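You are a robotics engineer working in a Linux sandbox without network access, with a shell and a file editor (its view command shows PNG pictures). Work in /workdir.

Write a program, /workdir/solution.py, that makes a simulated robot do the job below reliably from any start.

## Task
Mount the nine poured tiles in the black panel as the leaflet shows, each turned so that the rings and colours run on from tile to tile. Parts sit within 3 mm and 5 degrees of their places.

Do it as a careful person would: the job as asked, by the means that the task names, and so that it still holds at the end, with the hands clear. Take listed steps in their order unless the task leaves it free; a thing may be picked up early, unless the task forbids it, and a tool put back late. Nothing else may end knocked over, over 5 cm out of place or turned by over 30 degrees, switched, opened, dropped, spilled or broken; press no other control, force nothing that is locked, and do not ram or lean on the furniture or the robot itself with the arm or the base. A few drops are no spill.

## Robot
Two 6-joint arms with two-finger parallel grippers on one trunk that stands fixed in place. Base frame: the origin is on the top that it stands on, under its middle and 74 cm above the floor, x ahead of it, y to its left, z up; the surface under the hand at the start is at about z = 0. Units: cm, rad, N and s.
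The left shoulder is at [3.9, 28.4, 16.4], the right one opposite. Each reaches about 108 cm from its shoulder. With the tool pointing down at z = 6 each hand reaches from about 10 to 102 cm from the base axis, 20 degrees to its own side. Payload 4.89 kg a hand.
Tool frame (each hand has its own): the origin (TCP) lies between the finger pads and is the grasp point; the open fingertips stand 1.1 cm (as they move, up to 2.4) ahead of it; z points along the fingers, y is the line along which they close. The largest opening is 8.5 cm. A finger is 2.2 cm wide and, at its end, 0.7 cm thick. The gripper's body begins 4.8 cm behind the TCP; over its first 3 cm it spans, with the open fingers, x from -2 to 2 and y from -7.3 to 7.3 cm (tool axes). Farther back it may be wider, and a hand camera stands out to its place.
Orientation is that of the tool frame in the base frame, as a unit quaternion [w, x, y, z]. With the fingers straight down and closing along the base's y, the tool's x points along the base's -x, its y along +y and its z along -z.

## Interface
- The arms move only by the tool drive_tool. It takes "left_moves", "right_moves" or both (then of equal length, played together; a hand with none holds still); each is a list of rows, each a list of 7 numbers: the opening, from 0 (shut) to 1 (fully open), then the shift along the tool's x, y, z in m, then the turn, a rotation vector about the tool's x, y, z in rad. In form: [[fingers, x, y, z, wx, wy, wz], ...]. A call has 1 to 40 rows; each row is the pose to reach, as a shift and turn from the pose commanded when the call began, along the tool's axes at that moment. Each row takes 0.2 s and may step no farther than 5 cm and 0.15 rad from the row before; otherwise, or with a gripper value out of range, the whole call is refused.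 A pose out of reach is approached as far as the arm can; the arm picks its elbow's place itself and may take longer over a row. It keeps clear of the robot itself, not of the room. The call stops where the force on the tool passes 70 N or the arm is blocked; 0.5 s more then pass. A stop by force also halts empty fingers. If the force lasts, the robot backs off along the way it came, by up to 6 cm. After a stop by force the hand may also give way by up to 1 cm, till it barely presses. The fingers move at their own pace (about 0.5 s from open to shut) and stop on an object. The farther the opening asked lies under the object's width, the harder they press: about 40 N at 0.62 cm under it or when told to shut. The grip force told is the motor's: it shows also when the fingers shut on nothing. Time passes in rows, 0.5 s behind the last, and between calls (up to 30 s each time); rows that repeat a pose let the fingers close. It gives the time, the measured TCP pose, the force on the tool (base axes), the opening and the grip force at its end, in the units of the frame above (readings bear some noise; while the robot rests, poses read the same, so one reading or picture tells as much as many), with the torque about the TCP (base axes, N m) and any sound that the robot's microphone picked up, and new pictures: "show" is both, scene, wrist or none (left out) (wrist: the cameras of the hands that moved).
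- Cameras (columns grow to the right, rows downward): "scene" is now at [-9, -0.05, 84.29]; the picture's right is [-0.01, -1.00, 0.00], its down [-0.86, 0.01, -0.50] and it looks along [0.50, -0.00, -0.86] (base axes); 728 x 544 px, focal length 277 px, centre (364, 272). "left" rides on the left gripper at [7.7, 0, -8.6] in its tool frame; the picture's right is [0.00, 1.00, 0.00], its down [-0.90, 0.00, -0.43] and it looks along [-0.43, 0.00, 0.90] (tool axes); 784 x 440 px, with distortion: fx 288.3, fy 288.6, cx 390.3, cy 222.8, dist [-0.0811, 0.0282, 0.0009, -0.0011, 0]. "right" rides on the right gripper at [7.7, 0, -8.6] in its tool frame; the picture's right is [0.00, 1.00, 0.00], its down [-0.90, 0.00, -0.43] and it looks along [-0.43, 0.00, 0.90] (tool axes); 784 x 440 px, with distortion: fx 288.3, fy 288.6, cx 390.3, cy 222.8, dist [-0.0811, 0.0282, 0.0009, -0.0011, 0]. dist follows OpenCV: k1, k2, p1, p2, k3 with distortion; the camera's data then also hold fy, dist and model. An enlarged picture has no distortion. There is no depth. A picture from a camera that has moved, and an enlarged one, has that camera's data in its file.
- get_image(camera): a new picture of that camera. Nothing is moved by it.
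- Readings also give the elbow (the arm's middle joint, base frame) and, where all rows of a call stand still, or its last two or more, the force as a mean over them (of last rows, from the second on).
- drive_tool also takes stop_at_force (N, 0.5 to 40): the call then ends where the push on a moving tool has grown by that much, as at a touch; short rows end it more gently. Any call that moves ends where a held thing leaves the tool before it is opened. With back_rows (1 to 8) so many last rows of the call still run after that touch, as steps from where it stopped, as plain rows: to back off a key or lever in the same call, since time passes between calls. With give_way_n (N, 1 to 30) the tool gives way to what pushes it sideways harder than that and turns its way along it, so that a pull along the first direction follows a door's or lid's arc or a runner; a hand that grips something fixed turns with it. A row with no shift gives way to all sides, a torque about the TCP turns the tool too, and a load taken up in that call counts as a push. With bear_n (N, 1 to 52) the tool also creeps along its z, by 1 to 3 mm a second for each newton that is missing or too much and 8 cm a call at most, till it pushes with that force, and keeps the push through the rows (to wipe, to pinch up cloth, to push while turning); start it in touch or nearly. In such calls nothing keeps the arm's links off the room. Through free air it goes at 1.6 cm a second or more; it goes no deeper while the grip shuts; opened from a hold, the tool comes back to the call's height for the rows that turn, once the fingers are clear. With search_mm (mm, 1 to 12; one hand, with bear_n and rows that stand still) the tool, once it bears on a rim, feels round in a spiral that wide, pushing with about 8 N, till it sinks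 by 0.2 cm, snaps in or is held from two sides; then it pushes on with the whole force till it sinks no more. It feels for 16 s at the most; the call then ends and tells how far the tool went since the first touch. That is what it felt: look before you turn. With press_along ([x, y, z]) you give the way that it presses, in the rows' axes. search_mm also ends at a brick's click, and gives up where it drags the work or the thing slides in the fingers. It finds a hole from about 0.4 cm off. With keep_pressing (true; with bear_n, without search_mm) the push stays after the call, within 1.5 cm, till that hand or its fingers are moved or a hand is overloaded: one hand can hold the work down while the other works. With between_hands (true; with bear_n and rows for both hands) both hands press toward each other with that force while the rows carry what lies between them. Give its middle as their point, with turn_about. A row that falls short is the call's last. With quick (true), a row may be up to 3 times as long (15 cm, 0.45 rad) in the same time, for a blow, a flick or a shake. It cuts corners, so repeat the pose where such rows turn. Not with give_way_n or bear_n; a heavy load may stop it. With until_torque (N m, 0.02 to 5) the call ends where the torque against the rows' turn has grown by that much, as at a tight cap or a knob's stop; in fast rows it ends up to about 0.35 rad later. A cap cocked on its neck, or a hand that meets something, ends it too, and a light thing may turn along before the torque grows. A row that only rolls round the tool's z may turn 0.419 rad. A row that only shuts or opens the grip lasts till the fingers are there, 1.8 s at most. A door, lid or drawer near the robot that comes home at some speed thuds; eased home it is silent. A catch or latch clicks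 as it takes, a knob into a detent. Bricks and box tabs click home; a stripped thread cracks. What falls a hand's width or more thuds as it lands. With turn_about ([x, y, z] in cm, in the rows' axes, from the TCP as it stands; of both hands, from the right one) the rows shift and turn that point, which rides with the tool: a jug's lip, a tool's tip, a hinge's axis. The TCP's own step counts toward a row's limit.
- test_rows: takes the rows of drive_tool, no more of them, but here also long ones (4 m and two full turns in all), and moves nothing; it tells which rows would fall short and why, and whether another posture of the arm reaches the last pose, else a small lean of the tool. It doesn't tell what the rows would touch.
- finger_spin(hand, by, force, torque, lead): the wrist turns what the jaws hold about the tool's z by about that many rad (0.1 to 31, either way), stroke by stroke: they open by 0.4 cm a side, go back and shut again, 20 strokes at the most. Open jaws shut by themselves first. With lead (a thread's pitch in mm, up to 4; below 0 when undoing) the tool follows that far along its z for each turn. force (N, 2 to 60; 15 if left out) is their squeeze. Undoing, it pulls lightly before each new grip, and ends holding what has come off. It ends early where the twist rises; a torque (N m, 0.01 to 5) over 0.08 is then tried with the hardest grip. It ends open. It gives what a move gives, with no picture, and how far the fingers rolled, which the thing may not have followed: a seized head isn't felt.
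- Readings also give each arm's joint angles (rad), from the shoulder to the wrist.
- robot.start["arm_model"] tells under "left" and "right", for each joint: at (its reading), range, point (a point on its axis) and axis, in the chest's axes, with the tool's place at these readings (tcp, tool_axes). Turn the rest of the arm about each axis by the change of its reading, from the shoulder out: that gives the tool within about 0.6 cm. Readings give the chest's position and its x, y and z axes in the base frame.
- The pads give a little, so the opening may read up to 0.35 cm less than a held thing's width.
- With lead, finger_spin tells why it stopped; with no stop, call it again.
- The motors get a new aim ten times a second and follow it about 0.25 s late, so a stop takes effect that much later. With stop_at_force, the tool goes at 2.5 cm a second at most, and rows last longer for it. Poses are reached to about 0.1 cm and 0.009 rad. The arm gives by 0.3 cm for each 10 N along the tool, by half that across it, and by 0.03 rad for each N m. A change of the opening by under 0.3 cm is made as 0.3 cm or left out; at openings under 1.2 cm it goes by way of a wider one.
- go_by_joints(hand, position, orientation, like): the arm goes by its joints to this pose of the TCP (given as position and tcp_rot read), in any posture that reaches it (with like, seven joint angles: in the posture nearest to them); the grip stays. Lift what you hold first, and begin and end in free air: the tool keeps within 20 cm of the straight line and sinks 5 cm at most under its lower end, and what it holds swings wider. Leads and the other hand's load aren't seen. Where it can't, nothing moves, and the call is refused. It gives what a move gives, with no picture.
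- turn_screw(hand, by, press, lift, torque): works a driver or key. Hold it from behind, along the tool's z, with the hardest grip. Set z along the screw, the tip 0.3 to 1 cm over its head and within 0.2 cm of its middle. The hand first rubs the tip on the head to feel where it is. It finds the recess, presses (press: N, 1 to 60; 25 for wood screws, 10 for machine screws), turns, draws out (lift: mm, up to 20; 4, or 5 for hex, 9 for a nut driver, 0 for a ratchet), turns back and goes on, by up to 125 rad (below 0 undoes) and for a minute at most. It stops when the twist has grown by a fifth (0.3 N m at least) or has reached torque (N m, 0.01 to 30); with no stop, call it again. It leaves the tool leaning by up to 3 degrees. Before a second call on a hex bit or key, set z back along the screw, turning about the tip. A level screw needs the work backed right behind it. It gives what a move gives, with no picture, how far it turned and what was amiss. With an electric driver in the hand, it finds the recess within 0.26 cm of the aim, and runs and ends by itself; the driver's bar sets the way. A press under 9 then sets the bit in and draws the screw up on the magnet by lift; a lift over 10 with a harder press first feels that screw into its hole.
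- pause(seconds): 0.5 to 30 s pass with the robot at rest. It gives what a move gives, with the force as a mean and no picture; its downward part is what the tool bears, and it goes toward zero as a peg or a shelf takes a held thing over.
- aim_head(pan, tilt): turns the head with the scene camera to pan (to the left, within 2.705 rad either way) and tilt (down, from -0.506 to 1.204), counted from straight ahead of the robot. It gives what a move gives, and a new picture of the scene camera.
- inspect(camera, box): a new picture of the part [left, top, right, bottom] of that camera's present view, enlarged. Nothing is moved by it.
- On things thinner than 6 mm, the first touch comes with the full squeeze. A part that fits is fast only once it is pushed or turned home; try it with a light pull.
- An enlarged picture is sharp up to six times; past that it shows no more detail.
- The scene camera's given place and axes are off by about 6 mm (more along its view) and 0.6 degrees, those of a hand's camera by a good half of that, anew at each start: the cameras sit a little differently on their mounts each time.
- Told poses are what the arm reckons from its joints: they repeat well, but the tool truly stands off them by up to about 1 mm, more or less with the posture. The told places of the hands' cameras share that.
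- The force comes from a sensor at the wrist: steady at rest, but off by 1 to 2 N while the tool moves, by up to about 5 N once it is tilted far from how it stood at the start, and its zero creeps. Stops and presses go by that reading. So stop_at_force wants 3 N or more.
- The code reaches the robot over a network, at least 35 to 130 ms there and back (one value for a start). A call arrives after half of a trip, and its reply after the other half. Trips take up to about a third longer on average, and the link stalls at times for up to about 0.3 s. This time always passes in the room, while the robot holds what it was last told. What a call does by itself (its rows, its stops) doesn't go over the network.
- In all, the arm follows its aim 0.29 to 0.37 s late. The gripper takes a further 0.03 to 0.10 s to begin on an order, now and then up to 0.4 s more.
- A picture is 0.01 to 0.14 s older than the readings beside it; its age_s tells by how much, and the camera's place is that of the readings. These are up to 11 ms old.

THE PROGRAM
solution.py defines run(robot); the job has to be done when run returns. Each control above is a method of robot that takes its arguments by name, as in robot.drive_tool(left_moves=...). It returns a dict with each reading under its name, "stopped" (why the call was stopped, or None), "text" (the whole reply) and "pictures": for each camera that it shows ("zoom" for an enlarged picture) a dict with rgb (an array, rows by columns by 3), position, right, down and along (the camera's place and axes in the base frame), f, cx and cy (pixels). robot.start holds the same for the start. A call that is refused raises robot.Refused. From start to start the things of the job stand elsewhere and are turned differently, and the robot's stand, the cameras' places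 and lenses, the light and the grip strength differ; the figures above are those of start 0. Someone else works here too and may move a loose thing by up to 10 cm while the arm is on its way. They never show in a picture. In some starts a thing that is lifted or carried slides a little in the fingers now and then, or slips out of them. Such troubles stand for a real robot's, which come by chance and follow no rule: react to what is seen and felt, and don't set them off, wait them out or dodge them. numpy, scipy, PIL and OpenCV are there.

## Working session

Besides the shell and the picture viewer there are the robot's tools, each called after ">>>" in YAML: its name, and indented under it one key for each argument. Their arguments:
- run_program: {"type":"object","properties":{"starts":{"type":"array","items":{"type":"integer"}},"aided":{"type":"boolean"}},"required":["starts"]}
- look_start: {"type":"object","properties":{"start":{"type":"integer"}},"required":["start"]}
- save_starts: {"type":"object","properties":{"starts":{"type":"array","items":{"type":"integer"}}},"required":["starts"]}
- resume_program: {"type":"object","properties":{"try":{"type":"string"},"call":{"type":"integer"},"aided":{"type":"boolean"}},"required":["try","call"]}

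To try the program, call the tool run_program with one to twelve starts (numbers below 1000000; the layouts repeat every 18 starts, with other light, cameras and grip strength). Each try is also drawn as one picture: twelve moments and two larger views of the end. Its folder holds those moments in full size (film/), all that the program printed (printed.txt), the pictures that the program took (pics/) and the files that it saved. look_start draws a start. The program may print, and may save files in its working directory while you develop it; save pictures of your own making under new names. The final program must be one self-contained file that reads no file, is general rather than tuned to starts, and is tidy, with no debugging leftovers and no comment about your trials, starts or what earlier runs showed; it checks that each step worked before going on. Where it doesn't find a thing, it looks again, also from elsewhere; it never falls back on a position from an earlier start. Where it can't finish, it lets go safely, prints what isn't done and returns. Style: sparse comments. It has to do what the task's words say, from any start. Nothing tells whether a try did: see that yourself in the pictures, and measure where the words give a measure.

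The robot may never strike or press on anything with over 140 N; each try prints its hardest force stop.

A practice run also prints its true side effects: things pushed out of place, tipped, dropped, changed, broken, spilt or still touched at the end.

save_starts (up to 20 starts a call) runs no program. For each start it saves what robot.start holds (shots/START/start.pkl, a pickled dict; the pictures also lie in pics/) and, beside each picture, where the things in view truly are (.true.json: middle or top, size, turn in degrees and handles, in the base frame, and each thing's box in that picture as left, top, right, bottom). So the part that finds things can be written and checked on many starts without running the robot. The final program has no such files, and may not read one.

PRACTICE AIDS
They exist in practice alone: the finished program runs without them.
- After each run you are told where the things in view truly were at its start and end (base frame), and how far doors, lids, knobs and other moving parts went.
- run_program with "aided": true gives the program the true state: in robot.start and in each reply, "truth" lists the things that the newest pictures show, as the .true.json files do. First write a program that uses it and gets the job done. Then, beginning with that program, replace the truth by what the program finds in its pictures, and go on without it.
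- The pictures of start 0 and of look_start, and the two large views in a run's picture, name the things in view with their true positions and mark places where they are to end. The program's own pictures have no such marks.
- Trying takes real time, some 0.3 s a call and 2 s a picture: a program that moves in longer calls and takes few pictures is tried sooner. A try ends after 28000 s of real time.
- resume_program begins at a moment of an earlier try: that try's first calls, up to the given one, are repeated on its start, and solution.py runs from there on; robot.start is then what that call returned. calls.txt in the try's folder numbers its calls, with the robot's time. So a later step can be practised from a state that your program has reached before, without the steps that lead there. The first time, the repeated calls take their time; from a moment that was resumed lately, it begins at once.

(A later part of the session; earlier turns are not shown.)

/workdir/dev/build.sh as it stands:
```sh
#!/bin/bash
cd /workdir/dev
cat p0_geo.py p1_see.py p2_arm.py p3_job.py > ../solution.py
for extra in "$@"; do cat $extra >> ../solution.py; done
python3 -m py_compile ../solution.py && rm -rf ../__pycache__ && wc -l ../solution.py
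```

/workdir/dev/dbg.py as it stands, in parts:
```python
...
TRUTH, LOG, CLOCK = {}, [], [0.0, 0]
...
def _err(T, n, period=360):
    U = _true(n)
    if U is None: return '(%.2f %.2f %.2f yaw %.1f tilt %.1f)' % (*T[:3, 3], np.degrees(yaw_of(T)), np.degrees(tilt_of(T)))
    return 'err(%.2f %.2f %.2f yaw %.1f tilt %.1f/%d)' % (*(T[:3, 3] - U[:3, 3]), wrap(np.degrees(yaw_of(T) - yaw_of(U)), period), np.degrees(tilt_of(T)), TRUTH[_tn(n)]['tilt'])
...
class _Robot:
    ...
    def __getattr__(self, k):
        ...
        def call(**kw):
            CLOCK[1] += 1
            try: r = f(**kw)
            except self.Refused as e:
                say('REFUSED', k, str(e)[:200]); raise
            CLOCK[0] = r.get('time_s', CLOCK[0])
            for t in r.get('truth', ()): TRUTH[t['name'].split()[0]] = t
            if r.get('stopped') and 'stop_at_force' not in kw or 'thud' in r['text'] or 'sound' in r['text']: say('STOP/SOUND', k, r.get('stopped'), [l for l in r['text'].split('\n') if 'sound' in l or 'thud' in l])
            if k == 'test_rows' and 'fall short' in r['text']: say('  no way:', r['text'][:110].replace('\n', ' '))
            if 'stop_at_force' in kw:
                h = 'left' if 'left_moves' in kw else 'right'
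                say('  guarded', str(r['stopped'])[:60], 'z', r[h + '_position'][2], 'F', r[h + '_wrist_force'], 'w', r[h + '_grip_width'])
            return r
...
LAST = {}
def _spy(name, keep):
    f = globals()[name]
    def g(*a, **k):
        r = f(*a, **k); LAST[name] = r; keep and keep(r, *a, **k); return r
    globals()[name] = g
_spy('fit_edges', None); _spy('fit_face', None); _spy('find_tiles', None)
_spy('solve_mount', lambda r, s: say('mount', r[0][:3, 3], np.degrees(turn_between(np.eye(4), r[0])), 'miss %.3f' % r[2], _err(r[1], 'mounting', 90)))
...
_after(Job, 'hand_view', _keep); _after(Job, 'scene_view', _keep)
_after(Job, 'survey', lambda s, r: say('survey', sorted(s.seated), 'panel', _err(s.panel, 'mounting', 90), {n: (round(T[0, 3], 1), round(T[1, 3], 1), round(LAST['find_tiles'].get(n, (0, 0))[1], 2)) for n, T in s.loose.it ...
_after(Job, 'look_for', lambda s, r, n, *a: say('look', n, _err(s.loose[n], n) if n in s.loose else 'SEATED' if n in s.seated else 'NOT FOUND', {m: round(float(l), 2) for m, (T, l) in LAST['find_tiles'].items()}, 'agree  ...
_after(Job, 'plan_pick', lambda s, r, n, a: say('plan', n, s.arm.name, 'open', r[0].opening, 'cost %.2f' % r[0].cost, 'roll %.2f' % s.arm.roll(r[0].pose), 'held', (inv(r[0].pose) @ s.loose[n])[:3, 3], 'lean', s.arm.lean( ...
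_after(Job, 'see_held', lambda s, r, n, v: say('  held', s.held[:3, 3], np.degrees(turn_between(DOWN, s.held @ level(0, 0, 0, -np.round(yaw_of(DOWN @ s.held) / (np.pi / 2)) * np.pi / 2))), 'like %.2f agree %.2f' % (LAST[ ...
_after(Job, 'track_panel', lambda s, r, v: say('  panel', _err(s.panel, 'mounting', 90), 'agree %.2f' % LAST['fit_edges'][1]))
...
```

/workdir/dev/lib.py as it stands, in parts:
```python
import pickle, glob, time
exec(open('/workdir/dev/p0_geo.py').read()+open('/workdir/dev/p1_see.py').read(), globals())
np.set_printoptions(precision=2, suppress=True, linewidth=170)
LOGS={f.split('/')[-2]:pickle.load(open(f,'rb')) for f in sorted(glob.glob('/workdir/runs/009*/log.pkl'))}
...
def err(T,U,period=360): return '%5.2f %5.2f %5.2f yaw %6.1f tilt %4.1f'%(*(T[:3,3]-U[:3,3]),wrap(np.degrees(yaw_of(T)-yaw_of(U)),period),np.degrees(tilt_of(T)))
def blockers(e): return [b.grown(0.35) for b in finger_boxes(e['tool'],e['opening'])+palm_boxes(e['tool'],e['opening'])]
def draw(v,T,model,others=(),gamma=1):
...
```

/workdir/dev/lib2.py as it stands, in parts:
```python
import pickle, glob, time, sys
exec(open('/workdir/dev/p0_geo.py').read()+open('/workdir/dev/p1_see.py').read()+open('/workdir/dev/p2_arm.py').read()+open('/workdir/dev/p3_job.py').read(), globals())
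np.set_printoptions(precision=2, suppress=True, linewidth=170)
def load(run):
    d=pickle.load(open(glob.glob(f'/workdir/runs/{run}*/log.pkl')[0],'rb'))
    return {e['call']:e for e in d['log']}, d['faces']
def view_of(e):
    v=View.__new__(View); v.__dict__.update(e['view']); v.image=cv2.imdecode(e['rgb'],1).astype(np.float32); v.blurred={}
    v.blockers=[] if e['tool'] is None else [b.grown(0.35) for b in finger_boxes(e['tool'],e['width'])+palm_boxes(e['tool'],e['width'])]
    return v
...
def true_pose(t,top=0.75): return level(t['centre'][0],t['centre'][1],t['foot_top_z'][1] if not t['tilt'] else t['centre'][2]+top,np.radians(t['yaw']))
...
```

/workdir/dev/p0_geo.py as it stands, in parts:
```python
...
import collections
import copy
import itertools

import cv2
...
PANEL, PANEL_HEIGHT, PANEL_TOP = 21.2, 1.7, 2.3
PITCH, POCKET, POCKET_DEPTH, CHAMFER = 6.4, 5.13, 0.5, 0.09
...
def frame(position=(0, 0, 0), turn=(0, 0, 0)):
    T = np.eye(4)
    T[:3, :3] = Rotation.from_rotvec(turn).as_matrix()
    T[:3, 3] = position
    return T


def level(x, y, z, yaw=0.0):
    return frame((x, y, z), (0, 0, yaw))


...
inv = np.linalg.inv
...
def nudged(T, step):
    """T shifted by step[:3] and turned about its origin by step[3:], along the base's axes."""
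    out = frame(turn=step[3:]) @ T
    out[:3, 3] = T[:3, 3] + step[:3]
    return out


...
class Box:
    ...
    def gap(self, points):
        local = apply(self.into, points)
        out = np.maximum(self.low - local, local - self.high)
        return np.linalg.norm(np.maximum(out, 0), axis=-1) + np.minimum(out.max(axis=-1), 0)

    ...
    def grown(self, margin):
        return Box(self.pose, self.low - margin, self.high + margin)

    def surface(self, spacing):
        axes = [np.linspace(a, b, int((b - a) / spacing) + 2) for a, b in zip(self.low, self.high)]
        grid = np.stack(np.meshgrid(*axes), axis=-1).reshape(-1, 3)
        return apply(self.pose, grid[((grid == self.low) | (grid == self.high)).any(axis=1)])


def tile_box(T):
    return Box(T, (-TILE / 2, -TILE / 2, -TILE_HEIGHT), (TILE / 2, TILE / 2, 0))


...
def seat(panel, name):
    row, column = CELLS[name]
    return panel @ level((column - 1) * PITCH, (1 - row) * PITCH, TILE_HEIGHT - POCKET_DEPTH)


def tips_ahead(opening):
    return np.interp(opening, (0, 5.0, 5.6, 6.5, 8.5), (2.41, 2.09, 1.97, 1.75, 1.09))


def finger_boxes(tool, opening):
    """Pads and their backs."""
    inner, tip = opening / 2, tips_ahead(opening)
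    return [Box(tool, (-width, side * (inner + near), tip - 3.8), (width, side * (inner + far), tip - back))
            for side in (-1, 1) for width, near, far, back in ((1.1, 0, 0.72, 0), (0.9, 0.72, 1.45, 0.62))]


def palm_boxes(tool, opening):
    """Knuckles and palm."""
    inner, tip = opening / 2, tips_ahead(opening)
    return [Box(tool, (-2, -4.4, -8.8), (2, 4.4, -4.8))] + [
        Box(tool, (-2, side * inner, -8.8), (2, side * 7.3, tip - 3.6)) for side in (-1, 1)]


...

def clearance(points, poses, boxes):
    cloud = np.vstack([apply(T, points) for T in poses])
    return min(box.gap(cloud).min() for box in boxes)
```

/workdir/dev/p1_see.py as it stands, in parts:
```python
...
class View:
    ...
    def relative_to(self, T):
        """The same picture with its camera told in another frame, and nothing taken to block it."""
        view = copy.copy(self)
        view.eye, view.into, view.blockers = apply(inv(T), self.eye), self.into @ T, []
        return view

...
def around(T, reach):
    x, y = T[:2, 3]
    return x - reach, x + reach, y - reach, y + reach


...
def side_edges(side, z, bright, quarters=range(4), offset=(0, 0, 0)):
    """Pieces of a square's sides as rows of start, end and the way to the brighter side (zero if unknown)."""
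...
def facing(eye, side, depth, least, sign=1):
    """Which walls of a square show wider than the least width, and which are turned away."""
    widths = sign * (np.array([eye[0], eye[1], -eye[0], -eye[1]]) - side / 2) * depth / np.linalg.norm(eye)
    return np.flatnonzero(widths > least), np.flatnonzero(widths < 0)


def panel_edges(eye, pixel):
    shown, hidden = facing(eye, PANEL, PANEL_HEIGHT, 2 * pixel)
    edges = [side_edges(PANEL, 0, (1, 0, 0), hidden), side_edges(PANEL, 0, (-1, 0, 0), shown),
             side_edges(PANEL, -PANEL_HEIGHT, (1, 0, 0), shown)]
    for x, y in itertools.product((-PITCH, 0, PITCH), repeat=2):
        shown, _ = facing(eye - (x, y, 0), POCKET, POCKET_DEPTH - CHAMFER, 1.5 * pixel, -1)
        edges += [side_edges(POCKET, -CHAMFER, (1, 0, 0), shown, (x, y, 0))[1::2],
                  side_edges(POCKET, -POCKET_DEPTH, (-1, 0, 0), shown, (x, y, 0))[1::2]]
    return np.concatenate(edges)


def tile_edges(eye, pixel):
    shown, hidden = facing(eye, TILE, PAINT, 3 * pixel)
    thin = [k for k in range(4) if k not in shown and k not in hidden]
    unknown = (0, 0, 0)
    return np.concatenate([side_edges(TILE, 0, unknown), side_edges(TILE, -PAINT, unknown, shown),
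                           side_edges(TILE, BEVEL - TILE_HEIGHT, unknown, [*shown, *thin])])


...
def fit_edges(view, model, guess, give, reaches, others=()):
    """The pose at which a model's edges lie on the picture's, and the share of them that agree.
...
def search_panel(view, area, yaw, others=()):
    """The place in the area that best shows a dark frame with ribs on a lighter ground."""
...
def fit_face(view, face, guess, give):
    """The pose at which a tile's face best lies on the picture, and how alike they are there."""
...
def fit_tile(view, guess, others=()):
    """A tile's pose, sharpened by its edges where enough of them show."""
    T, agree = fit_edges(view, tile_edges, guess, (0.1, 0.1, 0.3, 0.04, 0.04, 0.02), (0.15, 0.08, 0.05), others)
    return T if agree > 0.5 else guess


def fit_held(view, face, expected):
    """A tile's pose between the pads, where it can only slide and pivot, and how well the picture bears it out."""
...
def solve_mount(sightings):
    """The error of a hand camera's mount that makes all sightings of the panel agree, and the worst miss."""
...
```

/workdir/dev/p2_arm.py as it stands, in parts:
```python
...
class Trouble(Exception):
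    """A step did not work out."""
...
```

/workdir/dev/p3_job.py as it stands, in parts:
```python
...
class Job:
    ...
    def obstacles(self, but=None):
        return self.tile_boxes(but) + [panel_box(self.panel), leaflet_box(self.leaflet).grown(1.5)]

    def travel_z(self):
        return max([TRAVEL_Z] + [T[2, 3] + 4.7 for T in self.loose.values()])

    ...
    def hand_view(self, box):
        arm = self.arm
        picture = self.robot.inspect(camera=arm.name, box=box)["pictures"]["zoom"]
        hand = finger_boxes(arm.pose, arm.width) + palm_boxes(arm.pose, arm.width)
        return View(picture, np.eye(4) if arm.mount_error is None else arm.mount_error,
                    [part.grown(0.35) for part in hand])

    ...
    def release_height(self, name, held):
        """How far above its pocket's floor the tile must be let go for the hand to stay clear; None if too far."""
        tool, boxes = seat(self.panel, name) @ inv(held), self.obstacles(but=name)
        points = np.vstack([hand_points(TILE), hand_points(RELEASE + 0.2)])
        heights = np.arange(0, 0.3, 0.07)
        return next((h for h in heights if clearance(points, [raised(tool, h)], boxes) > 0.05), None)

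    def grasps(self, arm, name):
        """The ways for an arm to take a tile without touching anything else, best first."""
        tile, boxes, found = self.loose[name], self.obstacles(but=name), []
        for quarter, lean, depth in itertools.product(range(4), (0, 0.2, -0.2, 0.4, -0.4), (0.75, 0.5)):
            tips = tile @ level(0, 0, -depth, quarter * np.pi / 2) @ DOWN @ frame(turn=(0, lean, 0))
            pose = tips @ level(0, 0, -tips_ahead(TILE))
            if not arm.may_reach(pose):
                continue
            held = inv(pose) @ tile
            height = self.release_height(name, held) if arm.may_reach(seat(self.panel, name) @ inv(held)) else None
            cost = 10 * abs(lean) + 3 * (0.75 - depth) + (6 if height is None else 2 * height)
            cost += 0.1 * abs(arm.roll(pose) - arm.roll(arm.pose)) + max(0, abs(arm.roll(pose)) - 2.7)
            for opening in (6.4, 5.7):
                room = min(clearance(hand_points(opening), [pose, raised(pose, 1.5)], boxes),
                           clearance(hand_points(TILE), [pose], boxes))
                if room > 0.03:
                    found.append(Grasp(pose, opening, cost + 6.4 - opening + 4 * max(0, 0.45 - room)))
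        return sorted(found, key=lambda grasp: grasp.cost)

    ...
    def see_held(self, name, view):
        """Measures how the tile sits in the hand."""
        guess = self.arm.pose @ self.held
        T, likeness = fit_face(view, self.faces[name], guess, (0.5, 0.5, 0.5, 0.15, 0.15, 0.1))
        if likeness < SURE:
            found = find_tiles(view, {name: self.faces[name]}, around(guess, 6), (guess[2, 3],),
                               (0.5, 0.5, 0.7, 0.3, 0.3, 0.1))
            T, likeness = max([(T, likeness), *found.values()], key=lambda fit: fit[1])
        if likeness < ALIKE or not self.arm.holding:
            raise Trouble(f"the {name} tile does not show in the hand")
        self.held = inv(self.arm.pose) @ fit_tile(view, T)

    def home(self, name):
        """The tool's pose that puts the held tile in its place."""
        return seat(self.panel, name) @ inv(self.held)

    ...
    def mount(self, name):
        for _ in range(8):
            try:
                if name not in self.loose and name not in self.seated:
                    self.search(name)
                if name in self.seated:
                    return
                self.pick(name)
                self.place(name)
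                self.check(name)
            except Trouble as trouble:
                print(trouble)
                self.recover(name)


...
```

View /tmp/m.png

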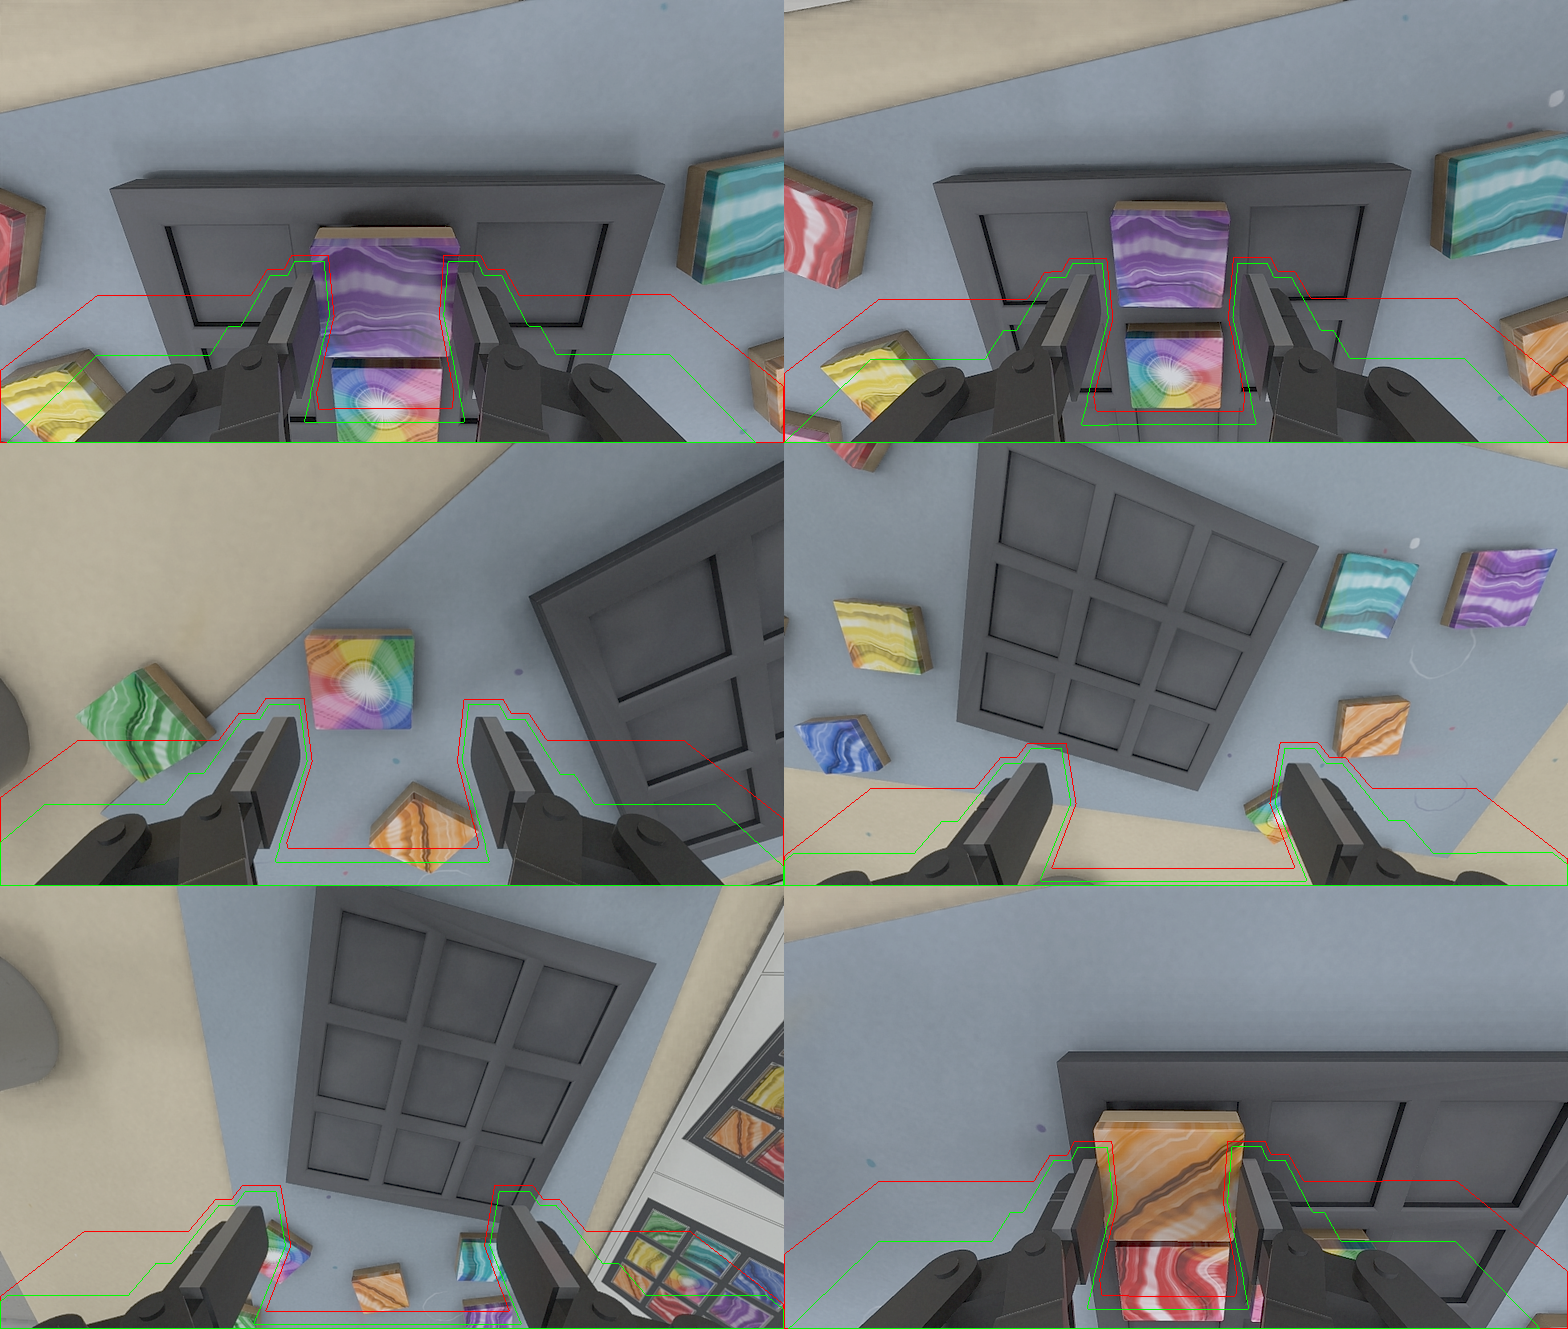

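```bash
cd /workdir/dev; python3 - <<'EOF'
s=open('p0_geo.py').read()
old=s[s.index('def palm_boxes'):s.index('def clearance')]
new='''def hand_boxes(tool, opening):
    """Fingers, their links and the palm."""
    inner, tip = opening / 2, tips_ahead(opening)
    return finger_boxes(tool, opening) + [Box(tool, (-2, -4.4, -8.8), (2, 4.4, -4.8))] + [
        Box(tool, (-1.2, side * inner, -8.8), (1.2, side * (inner + far), tip - back))
        for side in (-1, 1) for far, back in ((1.6, 3.6), (4.4, 4.6))]


def hand_points(opening):
    """Points on the whole hand with its camera and wrist, in the tool's frame."""
    tool = np.eye(4)
    boxes = hand_boxes(tool, opening) + [Box(tool, (-5.8, -4.5, -31), (4.5, 4.5, -8.4)),
                                         Box(tool, (4.5, -2, -13), (9.8, 2, -8.4))]
    return np.vstack([box.surface(0.35 if i < 4 else 2.0) for i, box in enumerate(boxes)])


'''
s=s.replace(old,new)
open('p0_geo.py','w').write(s)
s=open('p3_job.py').read()
s=s.replace('''        hand = finger_boxes(arm.pose, arm.width) + palm_boxes(arm.pose, arm.width)
''','').replace("[part.grown(0.35) for part in hand])","[part.grown(0.2) for part in hand_boxes(arm.pose, arm.width)])")
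open('p3_job.py','w').write(s)
s=open('lib2.py').read()
s=s.replace("[b.grown(0.35) for b in finger_boxes(e['tool'],e['width'])+palm_boxes(e['tool'],e['width'])]","[b.grown(0.2) for b in hand_boxes(e['tool'],e['width'])]")
open('lib2.py','w').write(s)
EOF
cat > t13.py <<'EOF'
from lib2 import *
import re
L,F=load('011')
P=level(33.87,-0.78,2.3,np.radians(-96.07))
items=[]
for line in open('../runs/011_start0/printed.txt'):
    m=re.match(r'\[ *\d+ #(\d+)\]   panel',line)
    if m:
        e=L[int(m[1])]; v=view_of(e)
        oth=[tile_box(true_pose(t)).grown(.3) for n,t in e['truth'].items() if 'poured' in t['name']]
        items.append((int(m[1]),v,oth))
def variant(allp,hid,bottom,thin):
  def model(eye, pixel):
    shown, hidden = facing(eye, PANEL, PANEL_HEIGHT, thin * pixel)
    edges = [side_edges(PANEL, 0, (1, 0, 0), hidden), side_edges(PANEL, 0, (-1, 0, 0), shown)]
    if bottom: edges+=[side_edges(PANEL, -PANEL_HEIGHT, (1, 0, 0), shown)]
    sl=slice(None) if allp else slice(1,None,2)
    for x, y in itertools.product((-PITCH, 0, PITCH), repeat=2):
        shown, hidden = facing(eye - (x, y, 0), POCKET, POCKET_DEPTH - CHAMFER, 1.5 * pixel, -1)
        edges += [side_edges(POCKET, -CHAMFER, (1, 0, 0), shown, (x, y, 0))[sl],
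                  side_edges(POCKET, -POCKET_DEPTH, (-1, 0, 0), shown, (x, y, 0))[sl]]
        if hid: edges+=[side_edges(POCKET+hid*2, 0, (1, 0, 0), hidden, (x, y, 0))[sl]]
    return np.concatenate(edges)
  return model
for opt in ((0,0,1,2),(1,0,1,2),(1,0,0,2),(1,.09,1,2),(1,.09,0,2),(1,.04,0,2),(0,.09,0,2)):
    rng=np.random.default_rng(0); E=[];A=[]
    for c,v,oth in items:
        Q,a=fit_edges(v,variant(*opt),nudged(P,np.r_[rng.normal(size=2)*.1,0,0,0,0]),(0.3, 0.3, 0.05, 0.002, 0.002, 0.02), (0.35, 0.15, 0.08),oth)
        E.append(np.linalg.norm((Q-P)[:2,3])); A.append(a)
    E=np.array(E);A=np.array(A)
    print(opt,len(E),'err med %.3f p90 %.3f max %.3f n>.12 %d'%(np.median(E),np.percentile(E,90),E.max(),(E>.12).sum()),'agree min %.2f p10 %.2f med %.2f'%(A.min(),np.percentile(A,10),np.median(A)),[items[i][0] for i in np.argsort(-E)[:3]],[items[i][0] for i in np.argsort(A)[:3]])
EOF
python3 t13.py
```

```text
(0, 0, 1, 2) 152 err med 0.026 p90 0.046 max 0.199 n>.12 2 agree min 0.71 p10 0.80 med 1.00 [354, 404, 908] [432, 429, 438]
(1, 0, 1, 2) 152 err med 0.026 p90 0.047 max 0.169 n>.12 1 agree min 0.74 p10 0.84 med 0.99 [404, 908, 903] [463, 432, 441]
(1, 0, 0, 2) 152 err med 0.026 p90 0.047 max 0.079 n>.12 0 agree min 0.78 p10 0.93 med 1.00 [908, 903, 304] [1373, 876, 424]
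(1, 0.09, 1, 2) 152 err med 0.024 p90 0.045 max 0.078 n>.12 0 agree min 0.68 p10 0.80 med 0.95 [908, 903, 35] [435, 424, 441]
(1, 0.09, 0, 2) 152 err med 0.024 p90 0.045 max 0.078 n>.12 0 agree min 0.77 p10 0.89 med 0.96 [908, 903, 35] [876, 424, 1373]
(1, 0.04, 0, 2) 152 err med 0.041 p90 0.077 max 0.104 n>.12 0 agree min 0.64 p10 0.73 med 0.81 [351, 1075, 822] [1373, 329, 373]
(0, 0.09, 0, 2) 152 err med 0.025 p90 0.047 max 0.078 n>.12 0 agree min 0.79 p10 0.87 med 0.97 [908, 903, 35] [438, 424, 435]
```

```bash
cd /workdir/dev; python3 - <<'EOF'
s=open('p1_see.py').read()
old=s[s.index('def panel_edges'):s.index('def tile_edges')]
new='''def panel_edges(eye, pixel):
    """Seen from close by, the panel's foot is lost in its own shadow."""
    shown, hidden = facing(eye, PANEL, PANEL_HEIGHT, 2 * pixel)
    edges = [side_edges(PANEL, 0, (1, 0, 0), hidden), side_edges(PANEL, 0, (-1, 0, 0), shown),
             side_edges(PANEL, -PANEL_HEIGHT, (1, 0, 0), shown if pixel > FOOTPIX else [])]
    for x, y in itertools.product((-PITCH, 0, PITCH), repeat=2):
        shown, hidden = facing(eye - (x, y, 0), POCKET, POCKET_DEPTH - CHAMFER, 1.5 * pixel, -1)
        edges += [side_edges(POCKET, -CHAMFER, (1, 0, 0), shown, (x, y, 0)),
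                  side_edges(POCKET, -POCKET_DEPTH, (-1, 0, 0), shown, (x, y, 0)),
                  side_edges(POCKET + 2 * CHAMFER, 0, (1, 0, 0), hidden if pixel < HIDPIX else [], (x, y, 0))]
    return np.concatenate(edges)


'''
s=s.replace(old,new)
open('p1_see.py','w').write(s)
s=open('lib.py').read()
s=s.replace("[b.grown(0.35) for b in finger_boxes(e['tool'],e['opening'])+palm_boxes(e['tool'],e['opening'])]","[b.grown(0.2) for b in hand_boxes(e['tool'],e['opening'])]")
open('lib.py','w').write(s)
EOF
cat > t14.py <<'EOF'
import lib
from lib import *
FACES=pickle.load(open('faces.pkl','rb'))
for foot,hid in ((0,0),(0,.1),(.1,0),(.1,.1),(.1,1),(1,1)):
    lib.FOOTPIX,lib.HIDPIX=foot,hid
    print('---',foot,hid)
    for k,log in LOGS.items():
        U=true_pose(log[0]['truth']['mounting'])
        v=View(log[0]['pic']); g=search_panel(v,(10,50,-20,25),-np.pi/2)
        T,a=fit_edges(v,panel_edges,g,(1, 1, 0.5, 0.005, 0.005, 0.05), (0.7, 0.4, 0.2, 0.1))
        S=[];A=[]
        for e in log[3:7]:
            v=View(e['pic'],blockers=blockers(e)); g=search_panel(v,around(T,5),-np.pi/2)
            Q,b=fit_edges(v,panel_edges,g,(1, 1, 0.5, 0.01, 0.01, 0.05), (0.7, 0.4, 0.2, 0.1, 0.06)); S.append((v.told,Q));A.append(b)
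        M,P,miss=solve_mount(S)
        D=[]
        for e in log[7:]:
            if e['truth'][e['tag']]['tilt']: continue
            n='centre' if e['tag']=='white' else e['tag']
            v=View(e['pic'],M,blockers(e)); W=true_pose(e['truth'][e['tag']])
            Q,l=fit_face(v,FACES[k if '26' not in k else '009_start22'][n],W,np.array((.5,.5,.7,.1,.1,.2)))
            D.append((fit_tile(v,Q)-W)[:3,3])
        print(k,'scene agree %.2f'%a,'calib agree',np.array(A),'miss %.3f'%miss,M[:3,3],'tile err mean',np.mean(D,0),'sd',np.std(D,0))
EOF
python3 t14.py
```

```text
--- 0 0
009_start19 scene agree 0.96 calib agree [1. 1. 1. 1.] miss 0.046 [ 0.16  0.24 -0.19] tile err mean [ 0.01  0.08 -0.03] sd [0.03 0.02 0.02]
009_start22 scene agree 1.00 calib agree [1. 1. 1. 1.] miss 0.022 [-0.03  0.24  0.22] tile err mean [-0.01 -0.   -0.03] sd [0.02 0.03 0.01]
009_start26 scene agree 1.00 calib agree [1. 1. 1. 1.] miss 0.026 [-0.11 -0.06 -0.56] tile err mean [-0.01 -0.03 -0.04] sd [0.04 0.04 0.03]
009_start30 scene agree 1.00 calib agree [1.   1.   1.   0.99] miss 0.040 [ 0.01  0.3  -0.09] tile err mean [ 0.01  0.05 -0.01] sd [0.03 0.04 0.04]
009_start33 scene agree 1.00 calib agree [1. 1. 1. 1.] miss 0.036 [-0.37  0.09 -0.01] tile err mean [ 0.04 -0.03 -0.08] sd [0.03 0.03 0.03]
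--- 0 0.1
009_start19 scene agree 0.96 calib agree [1. 1. 1. 1.] miss 0.052 [ 0.17  0.24 -0.2 ] tile err mean [ 0.01  0.09 -0.03] sd [0.03 0.02 0.02]
009_start22 scene agree 1.00 calib agree [1. 1. 1. 1.] miss 0.033 [-0.03  0.26  0.22] tile err mean [ 0.   -0.   -0.03] sd [0.02 0.04 0.01]
009_start26 scene agree 1.00 calib agree [1. 1. 1. 1.] miss 0.036 [-0.11 -0.02 -0.56] tile err mean [ 0.01 -0.03 -0.03] sd [0.03 0.05 0.03]
009_start30 scene agree 1.00 calib agree [0.97 0.98 0.98 0.98] miss 0.044 [ 0.02  0.34 -0.09] tile err mean [ 0.02  0.06 -0.01] sd [0.03 0.04 0.04]
009_start33 scene agree 1.00 calib agree [1. 1. 1. 1.] miss 0.045 [-0.37  0.12 -0.  ] tile err mean [ 0.05 -0.03 -0.08] sd [0.04 0.04 0.03]
--- 0.1 0
009_start19 scene agree 0.96 calib agree [1. 1. 1. 1.] miss 0.046 [ 0.16  0.24 -0.19] tile err mean [ 0.01  0.08 -0.03] sd [0.03 0.02 0.02]
009_start22 scene agree 1.00 calib agree [1. 1. 1. 1.] miss 0.022 [-0.03  0.24  0.22] tile err mean [-0.01 -0.   -0.03] sd [0.02 0.03 0.01]
009_start26 scene agree 1.00 calib agree [1. 1. 1. 1.] miss 0.026 [-0.11 -0.06 -0.56] tile err mean [-0.01 -0.03 -0.04] sd [0.04 0.04 0.03]
009_start30 scene agree 1.00 calib agree [1.   1.   1.   0.99] miss 0.040 [ 0.01  0.3  -0.09] tile err mean [ 0.01  0.05 -0.01] sd [0.03 0.04 0.04]
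009_start33 scene agree 1.00 calib agree [1. 1. 1. 1.] miss 0.036 [-0.37  0.09 -0.01] tile err mean [ 0.04 -0.03 -0.08] sd [0.03 0.03 0.03]
--- 0.1 0.1
009_start19 scene agree 0.96 calib agree [1. 1. 1. 1.] miss 0.052 [ 0.17  0.24 -0.2 ] tile err mean [ 0.01  0.09 -0.03] sd [0.03 0.02 0.02]
009_start22 scene agree 1.00 calib agree [1. 1. 1. 1.] miss 0.033 [-0.03  0.26  0.22] tile err mean [ 0.   -0.   -0.03] sd [0.02 0.04 0.01]
009_start26 scene agree 1.00 calib agree [1. 1. 1. 1.] miss 0.036 [-0.11 -0.02 -0.56] tile err mean [ 0.01 -0.03 -0.03] sd [0.03 0.05 0.03]
009_start30 scene agree 1.00 calib agree [0.97 0.98 0.98 0.98] miss 0.044 [ 0.02  0.34 -0.09] tile err mean [ 0.02  0.06 -0.01] sd [0.03 0.04 0.04]
009_start33 scene agree 1.00 calib agree [1. 1. 1. 1.] miss 0.045 [-0.37  0.12 -0.  ] tile err mean [ 0.05 -0.03 -0.08] sd [0.04 0.04 0.03]
--- 0.1 1
009_start19 scene agree 0.64 calib agree [1. 1. 1. 1.] miss 0.052 [ 0.17  0.24 -0.2 ] tile err mean [ 0.01  0.09 -0.03] sd [0.03 0.02 0.02]
009_start22 scene agree 0.76 calib agree [1. 1. 1. 1.] miss 0.033 [-0.03  0.26  0.22] tile err mean [ 0.   -0.   -0.03] sd [0.02 0.04 0.01]
009_start26 scene agree 0.69 calib agree [1. 1. 1. 1.] miss 0.036 [-0.11 -0.02 -0.56] tile err mean [ 0.01 -0.03 -0.03] sd [0.03 0.05 0.03]
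009_start30 scene agree 0.76 calib agree [0.97 0.98 0.98 0.98] miss 0.044 [ 0.02  0.34 -0.09] tile err mean [ 0.02  0.06 -0.01] sd [0.03 0.04 0.04]
009_start33 scene agree 0.62 calib agree [1. 1. 1. 1.] miss 0.045 [-0.37  0.12 -0.  ] tile err mean [ 0.05 -0.03 -0.08] sd [0.04 0.04 0.03]
--- 1 1
009_start19 scene agree 0.64 calib agree [1. 1. 1. 1.] miss 0.052 [ 0.17  0.24 -0.2 ] tile err mean [ 0.01  0.09 -0.03] sd [0.03 0.02 0.02]
009_start22 scene agree 0.84 calib agree [1. 1. 1. 1.] miss 0.033 [-0.03  0.26  0.22] tile err mean [ 0.   -0.   -0.03] sd [0.02 0.04 0.01]
009_start26 scene agree 0.76 calib agree [1. 1. 1. 1.] miss 0.036 [-0.11 -0.02 -0.56] tile err mean [ 0.01 -0.03 -0.03] sd [0.03 0.05 0.03]
009_start30 scene agree 0.81 calib agree [0.97 0.98 0.98 0.98] miss 0.044 [ 0.02  0.34 -0.09] tile err mean [ 0.02  0.06 -0.01] sd [0.03 0.04 0.04]
009_start33 scene agree 0.62 calib agree [1. 1. 1. 1.] miss 0.045 [-0.37  0.12 -0.  ] tile err mean [ 0.05 -0.03 -0.08] sd [0.04 0.04 0.03]
```

```bash
cd /workdir/dev; python3 - <<'EOF'
s=open('p1_see.py').read()
s=s.replace('''    """Seen from close by, the panel's foot is lost in its own shadow."""
    shown, hidden''','''    """From close by, the panel's foot is lost in its shadow, but all rims of the pockets show."""
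    close = eye[2] < 19
    shown, hidden''')
s=s.replace("shown if pixel > FOOTPIX else []","[] if close else shown").replace("hidden if pixel < HIDPIX else []","hidden if close else []")
open('p1_see.py','w').write(s)
s=open('p0_geo.py').read()
s=s.replace("import copy\n","import copy\nimport functools\n").replace("def hand_points(opening):","@functools.lru_cache\ndef hand_points(opening):")
open('p0_geo.py','w').write(s)
s=open('p3_job.py').read()
old=s[s.index('        guess = self.arm.pose @ self.held'):s.index('    def home(')]
new='''        held, score = fit_held(view.relative_to(self.arm.pose), self.faces[name], self.held)
        if score < 0.55 or not self.arm.holding:
            raise Trouble(f"the {name} tile does not show in the hand")
        self.held = held

'''
s=s.replace(old,new)
s=s.replace('''    def travel_z(self):''','''    def obstacles_near(self, T, but):
        return [box for box in self.obstacles(but) if box.gap(T[:3, 3]) < 14]

    def travel_z(self):''')
s=s.replace('''        tool, boxes = seat(self.panel, name) @ inv(held), self.obstacles(but=name)
''','''        tool = seat(self.panel, name) @ inv(held)
        boxes = self.obstacles_near(tool, but=name)
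''')
s=s.replace('''        tile, boxes, found = self.loose[name], self.obstacles(but=name), []
''','''        tile, found = self.loose[name], []
        boxes = self.obstacles_near(tile, but=name)
''')
s=s.replace("for _ in range(8):","for _ in range(6):")
open('p3_job.py','w').write(s)
s=open('p0_geo.py').read()
s=s.replace("return min(box.gap(cloud).min() for box in boxes)","return min((box.gap(cloud).min() for box in boxes), default=np.inf)")
open('p0_geo.py','w').write(s)
s=open('dbg.py').read()
s=s.replace("            CLOCK[1] += 1\n","            CLOCK[1] += 1\n            if CLOCK[1] > 520: raise RuntimeError('too many calls')\n")
s=s.replace("_spy('fit_edges', None);","_spy('fit_edges', None); _spy('fit_held', None);")
s=s.replace("'like %.2f agree %.2f' % (LAST['fit_face'][1], LAST['fit_edges'][1]), _err(s.arm.pose @ s.held, n)","'score %.2f' % LAST['fit_held'][1], _err(s.arm.pose @ s.held, n)")
s=s.replace("{n: (round(T[0, 3], 1), round(T[1, 3], 1), round(LAST['find_tiles'].get(n, (0, 0))[1], 2)) for n, T in s.loose.items()}","' '.join('%s(%.0f,%.0f,%.1f)%.2f' % (n, *T[:3, 3], LAST['find_tiles'].get(n, (0, 0))[1]) for n, T in s.loose.items())")
open('dbg.py','w').write(s)
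EOF
./build.sh dbg.py
```

```text
1158 ../solution.py
```

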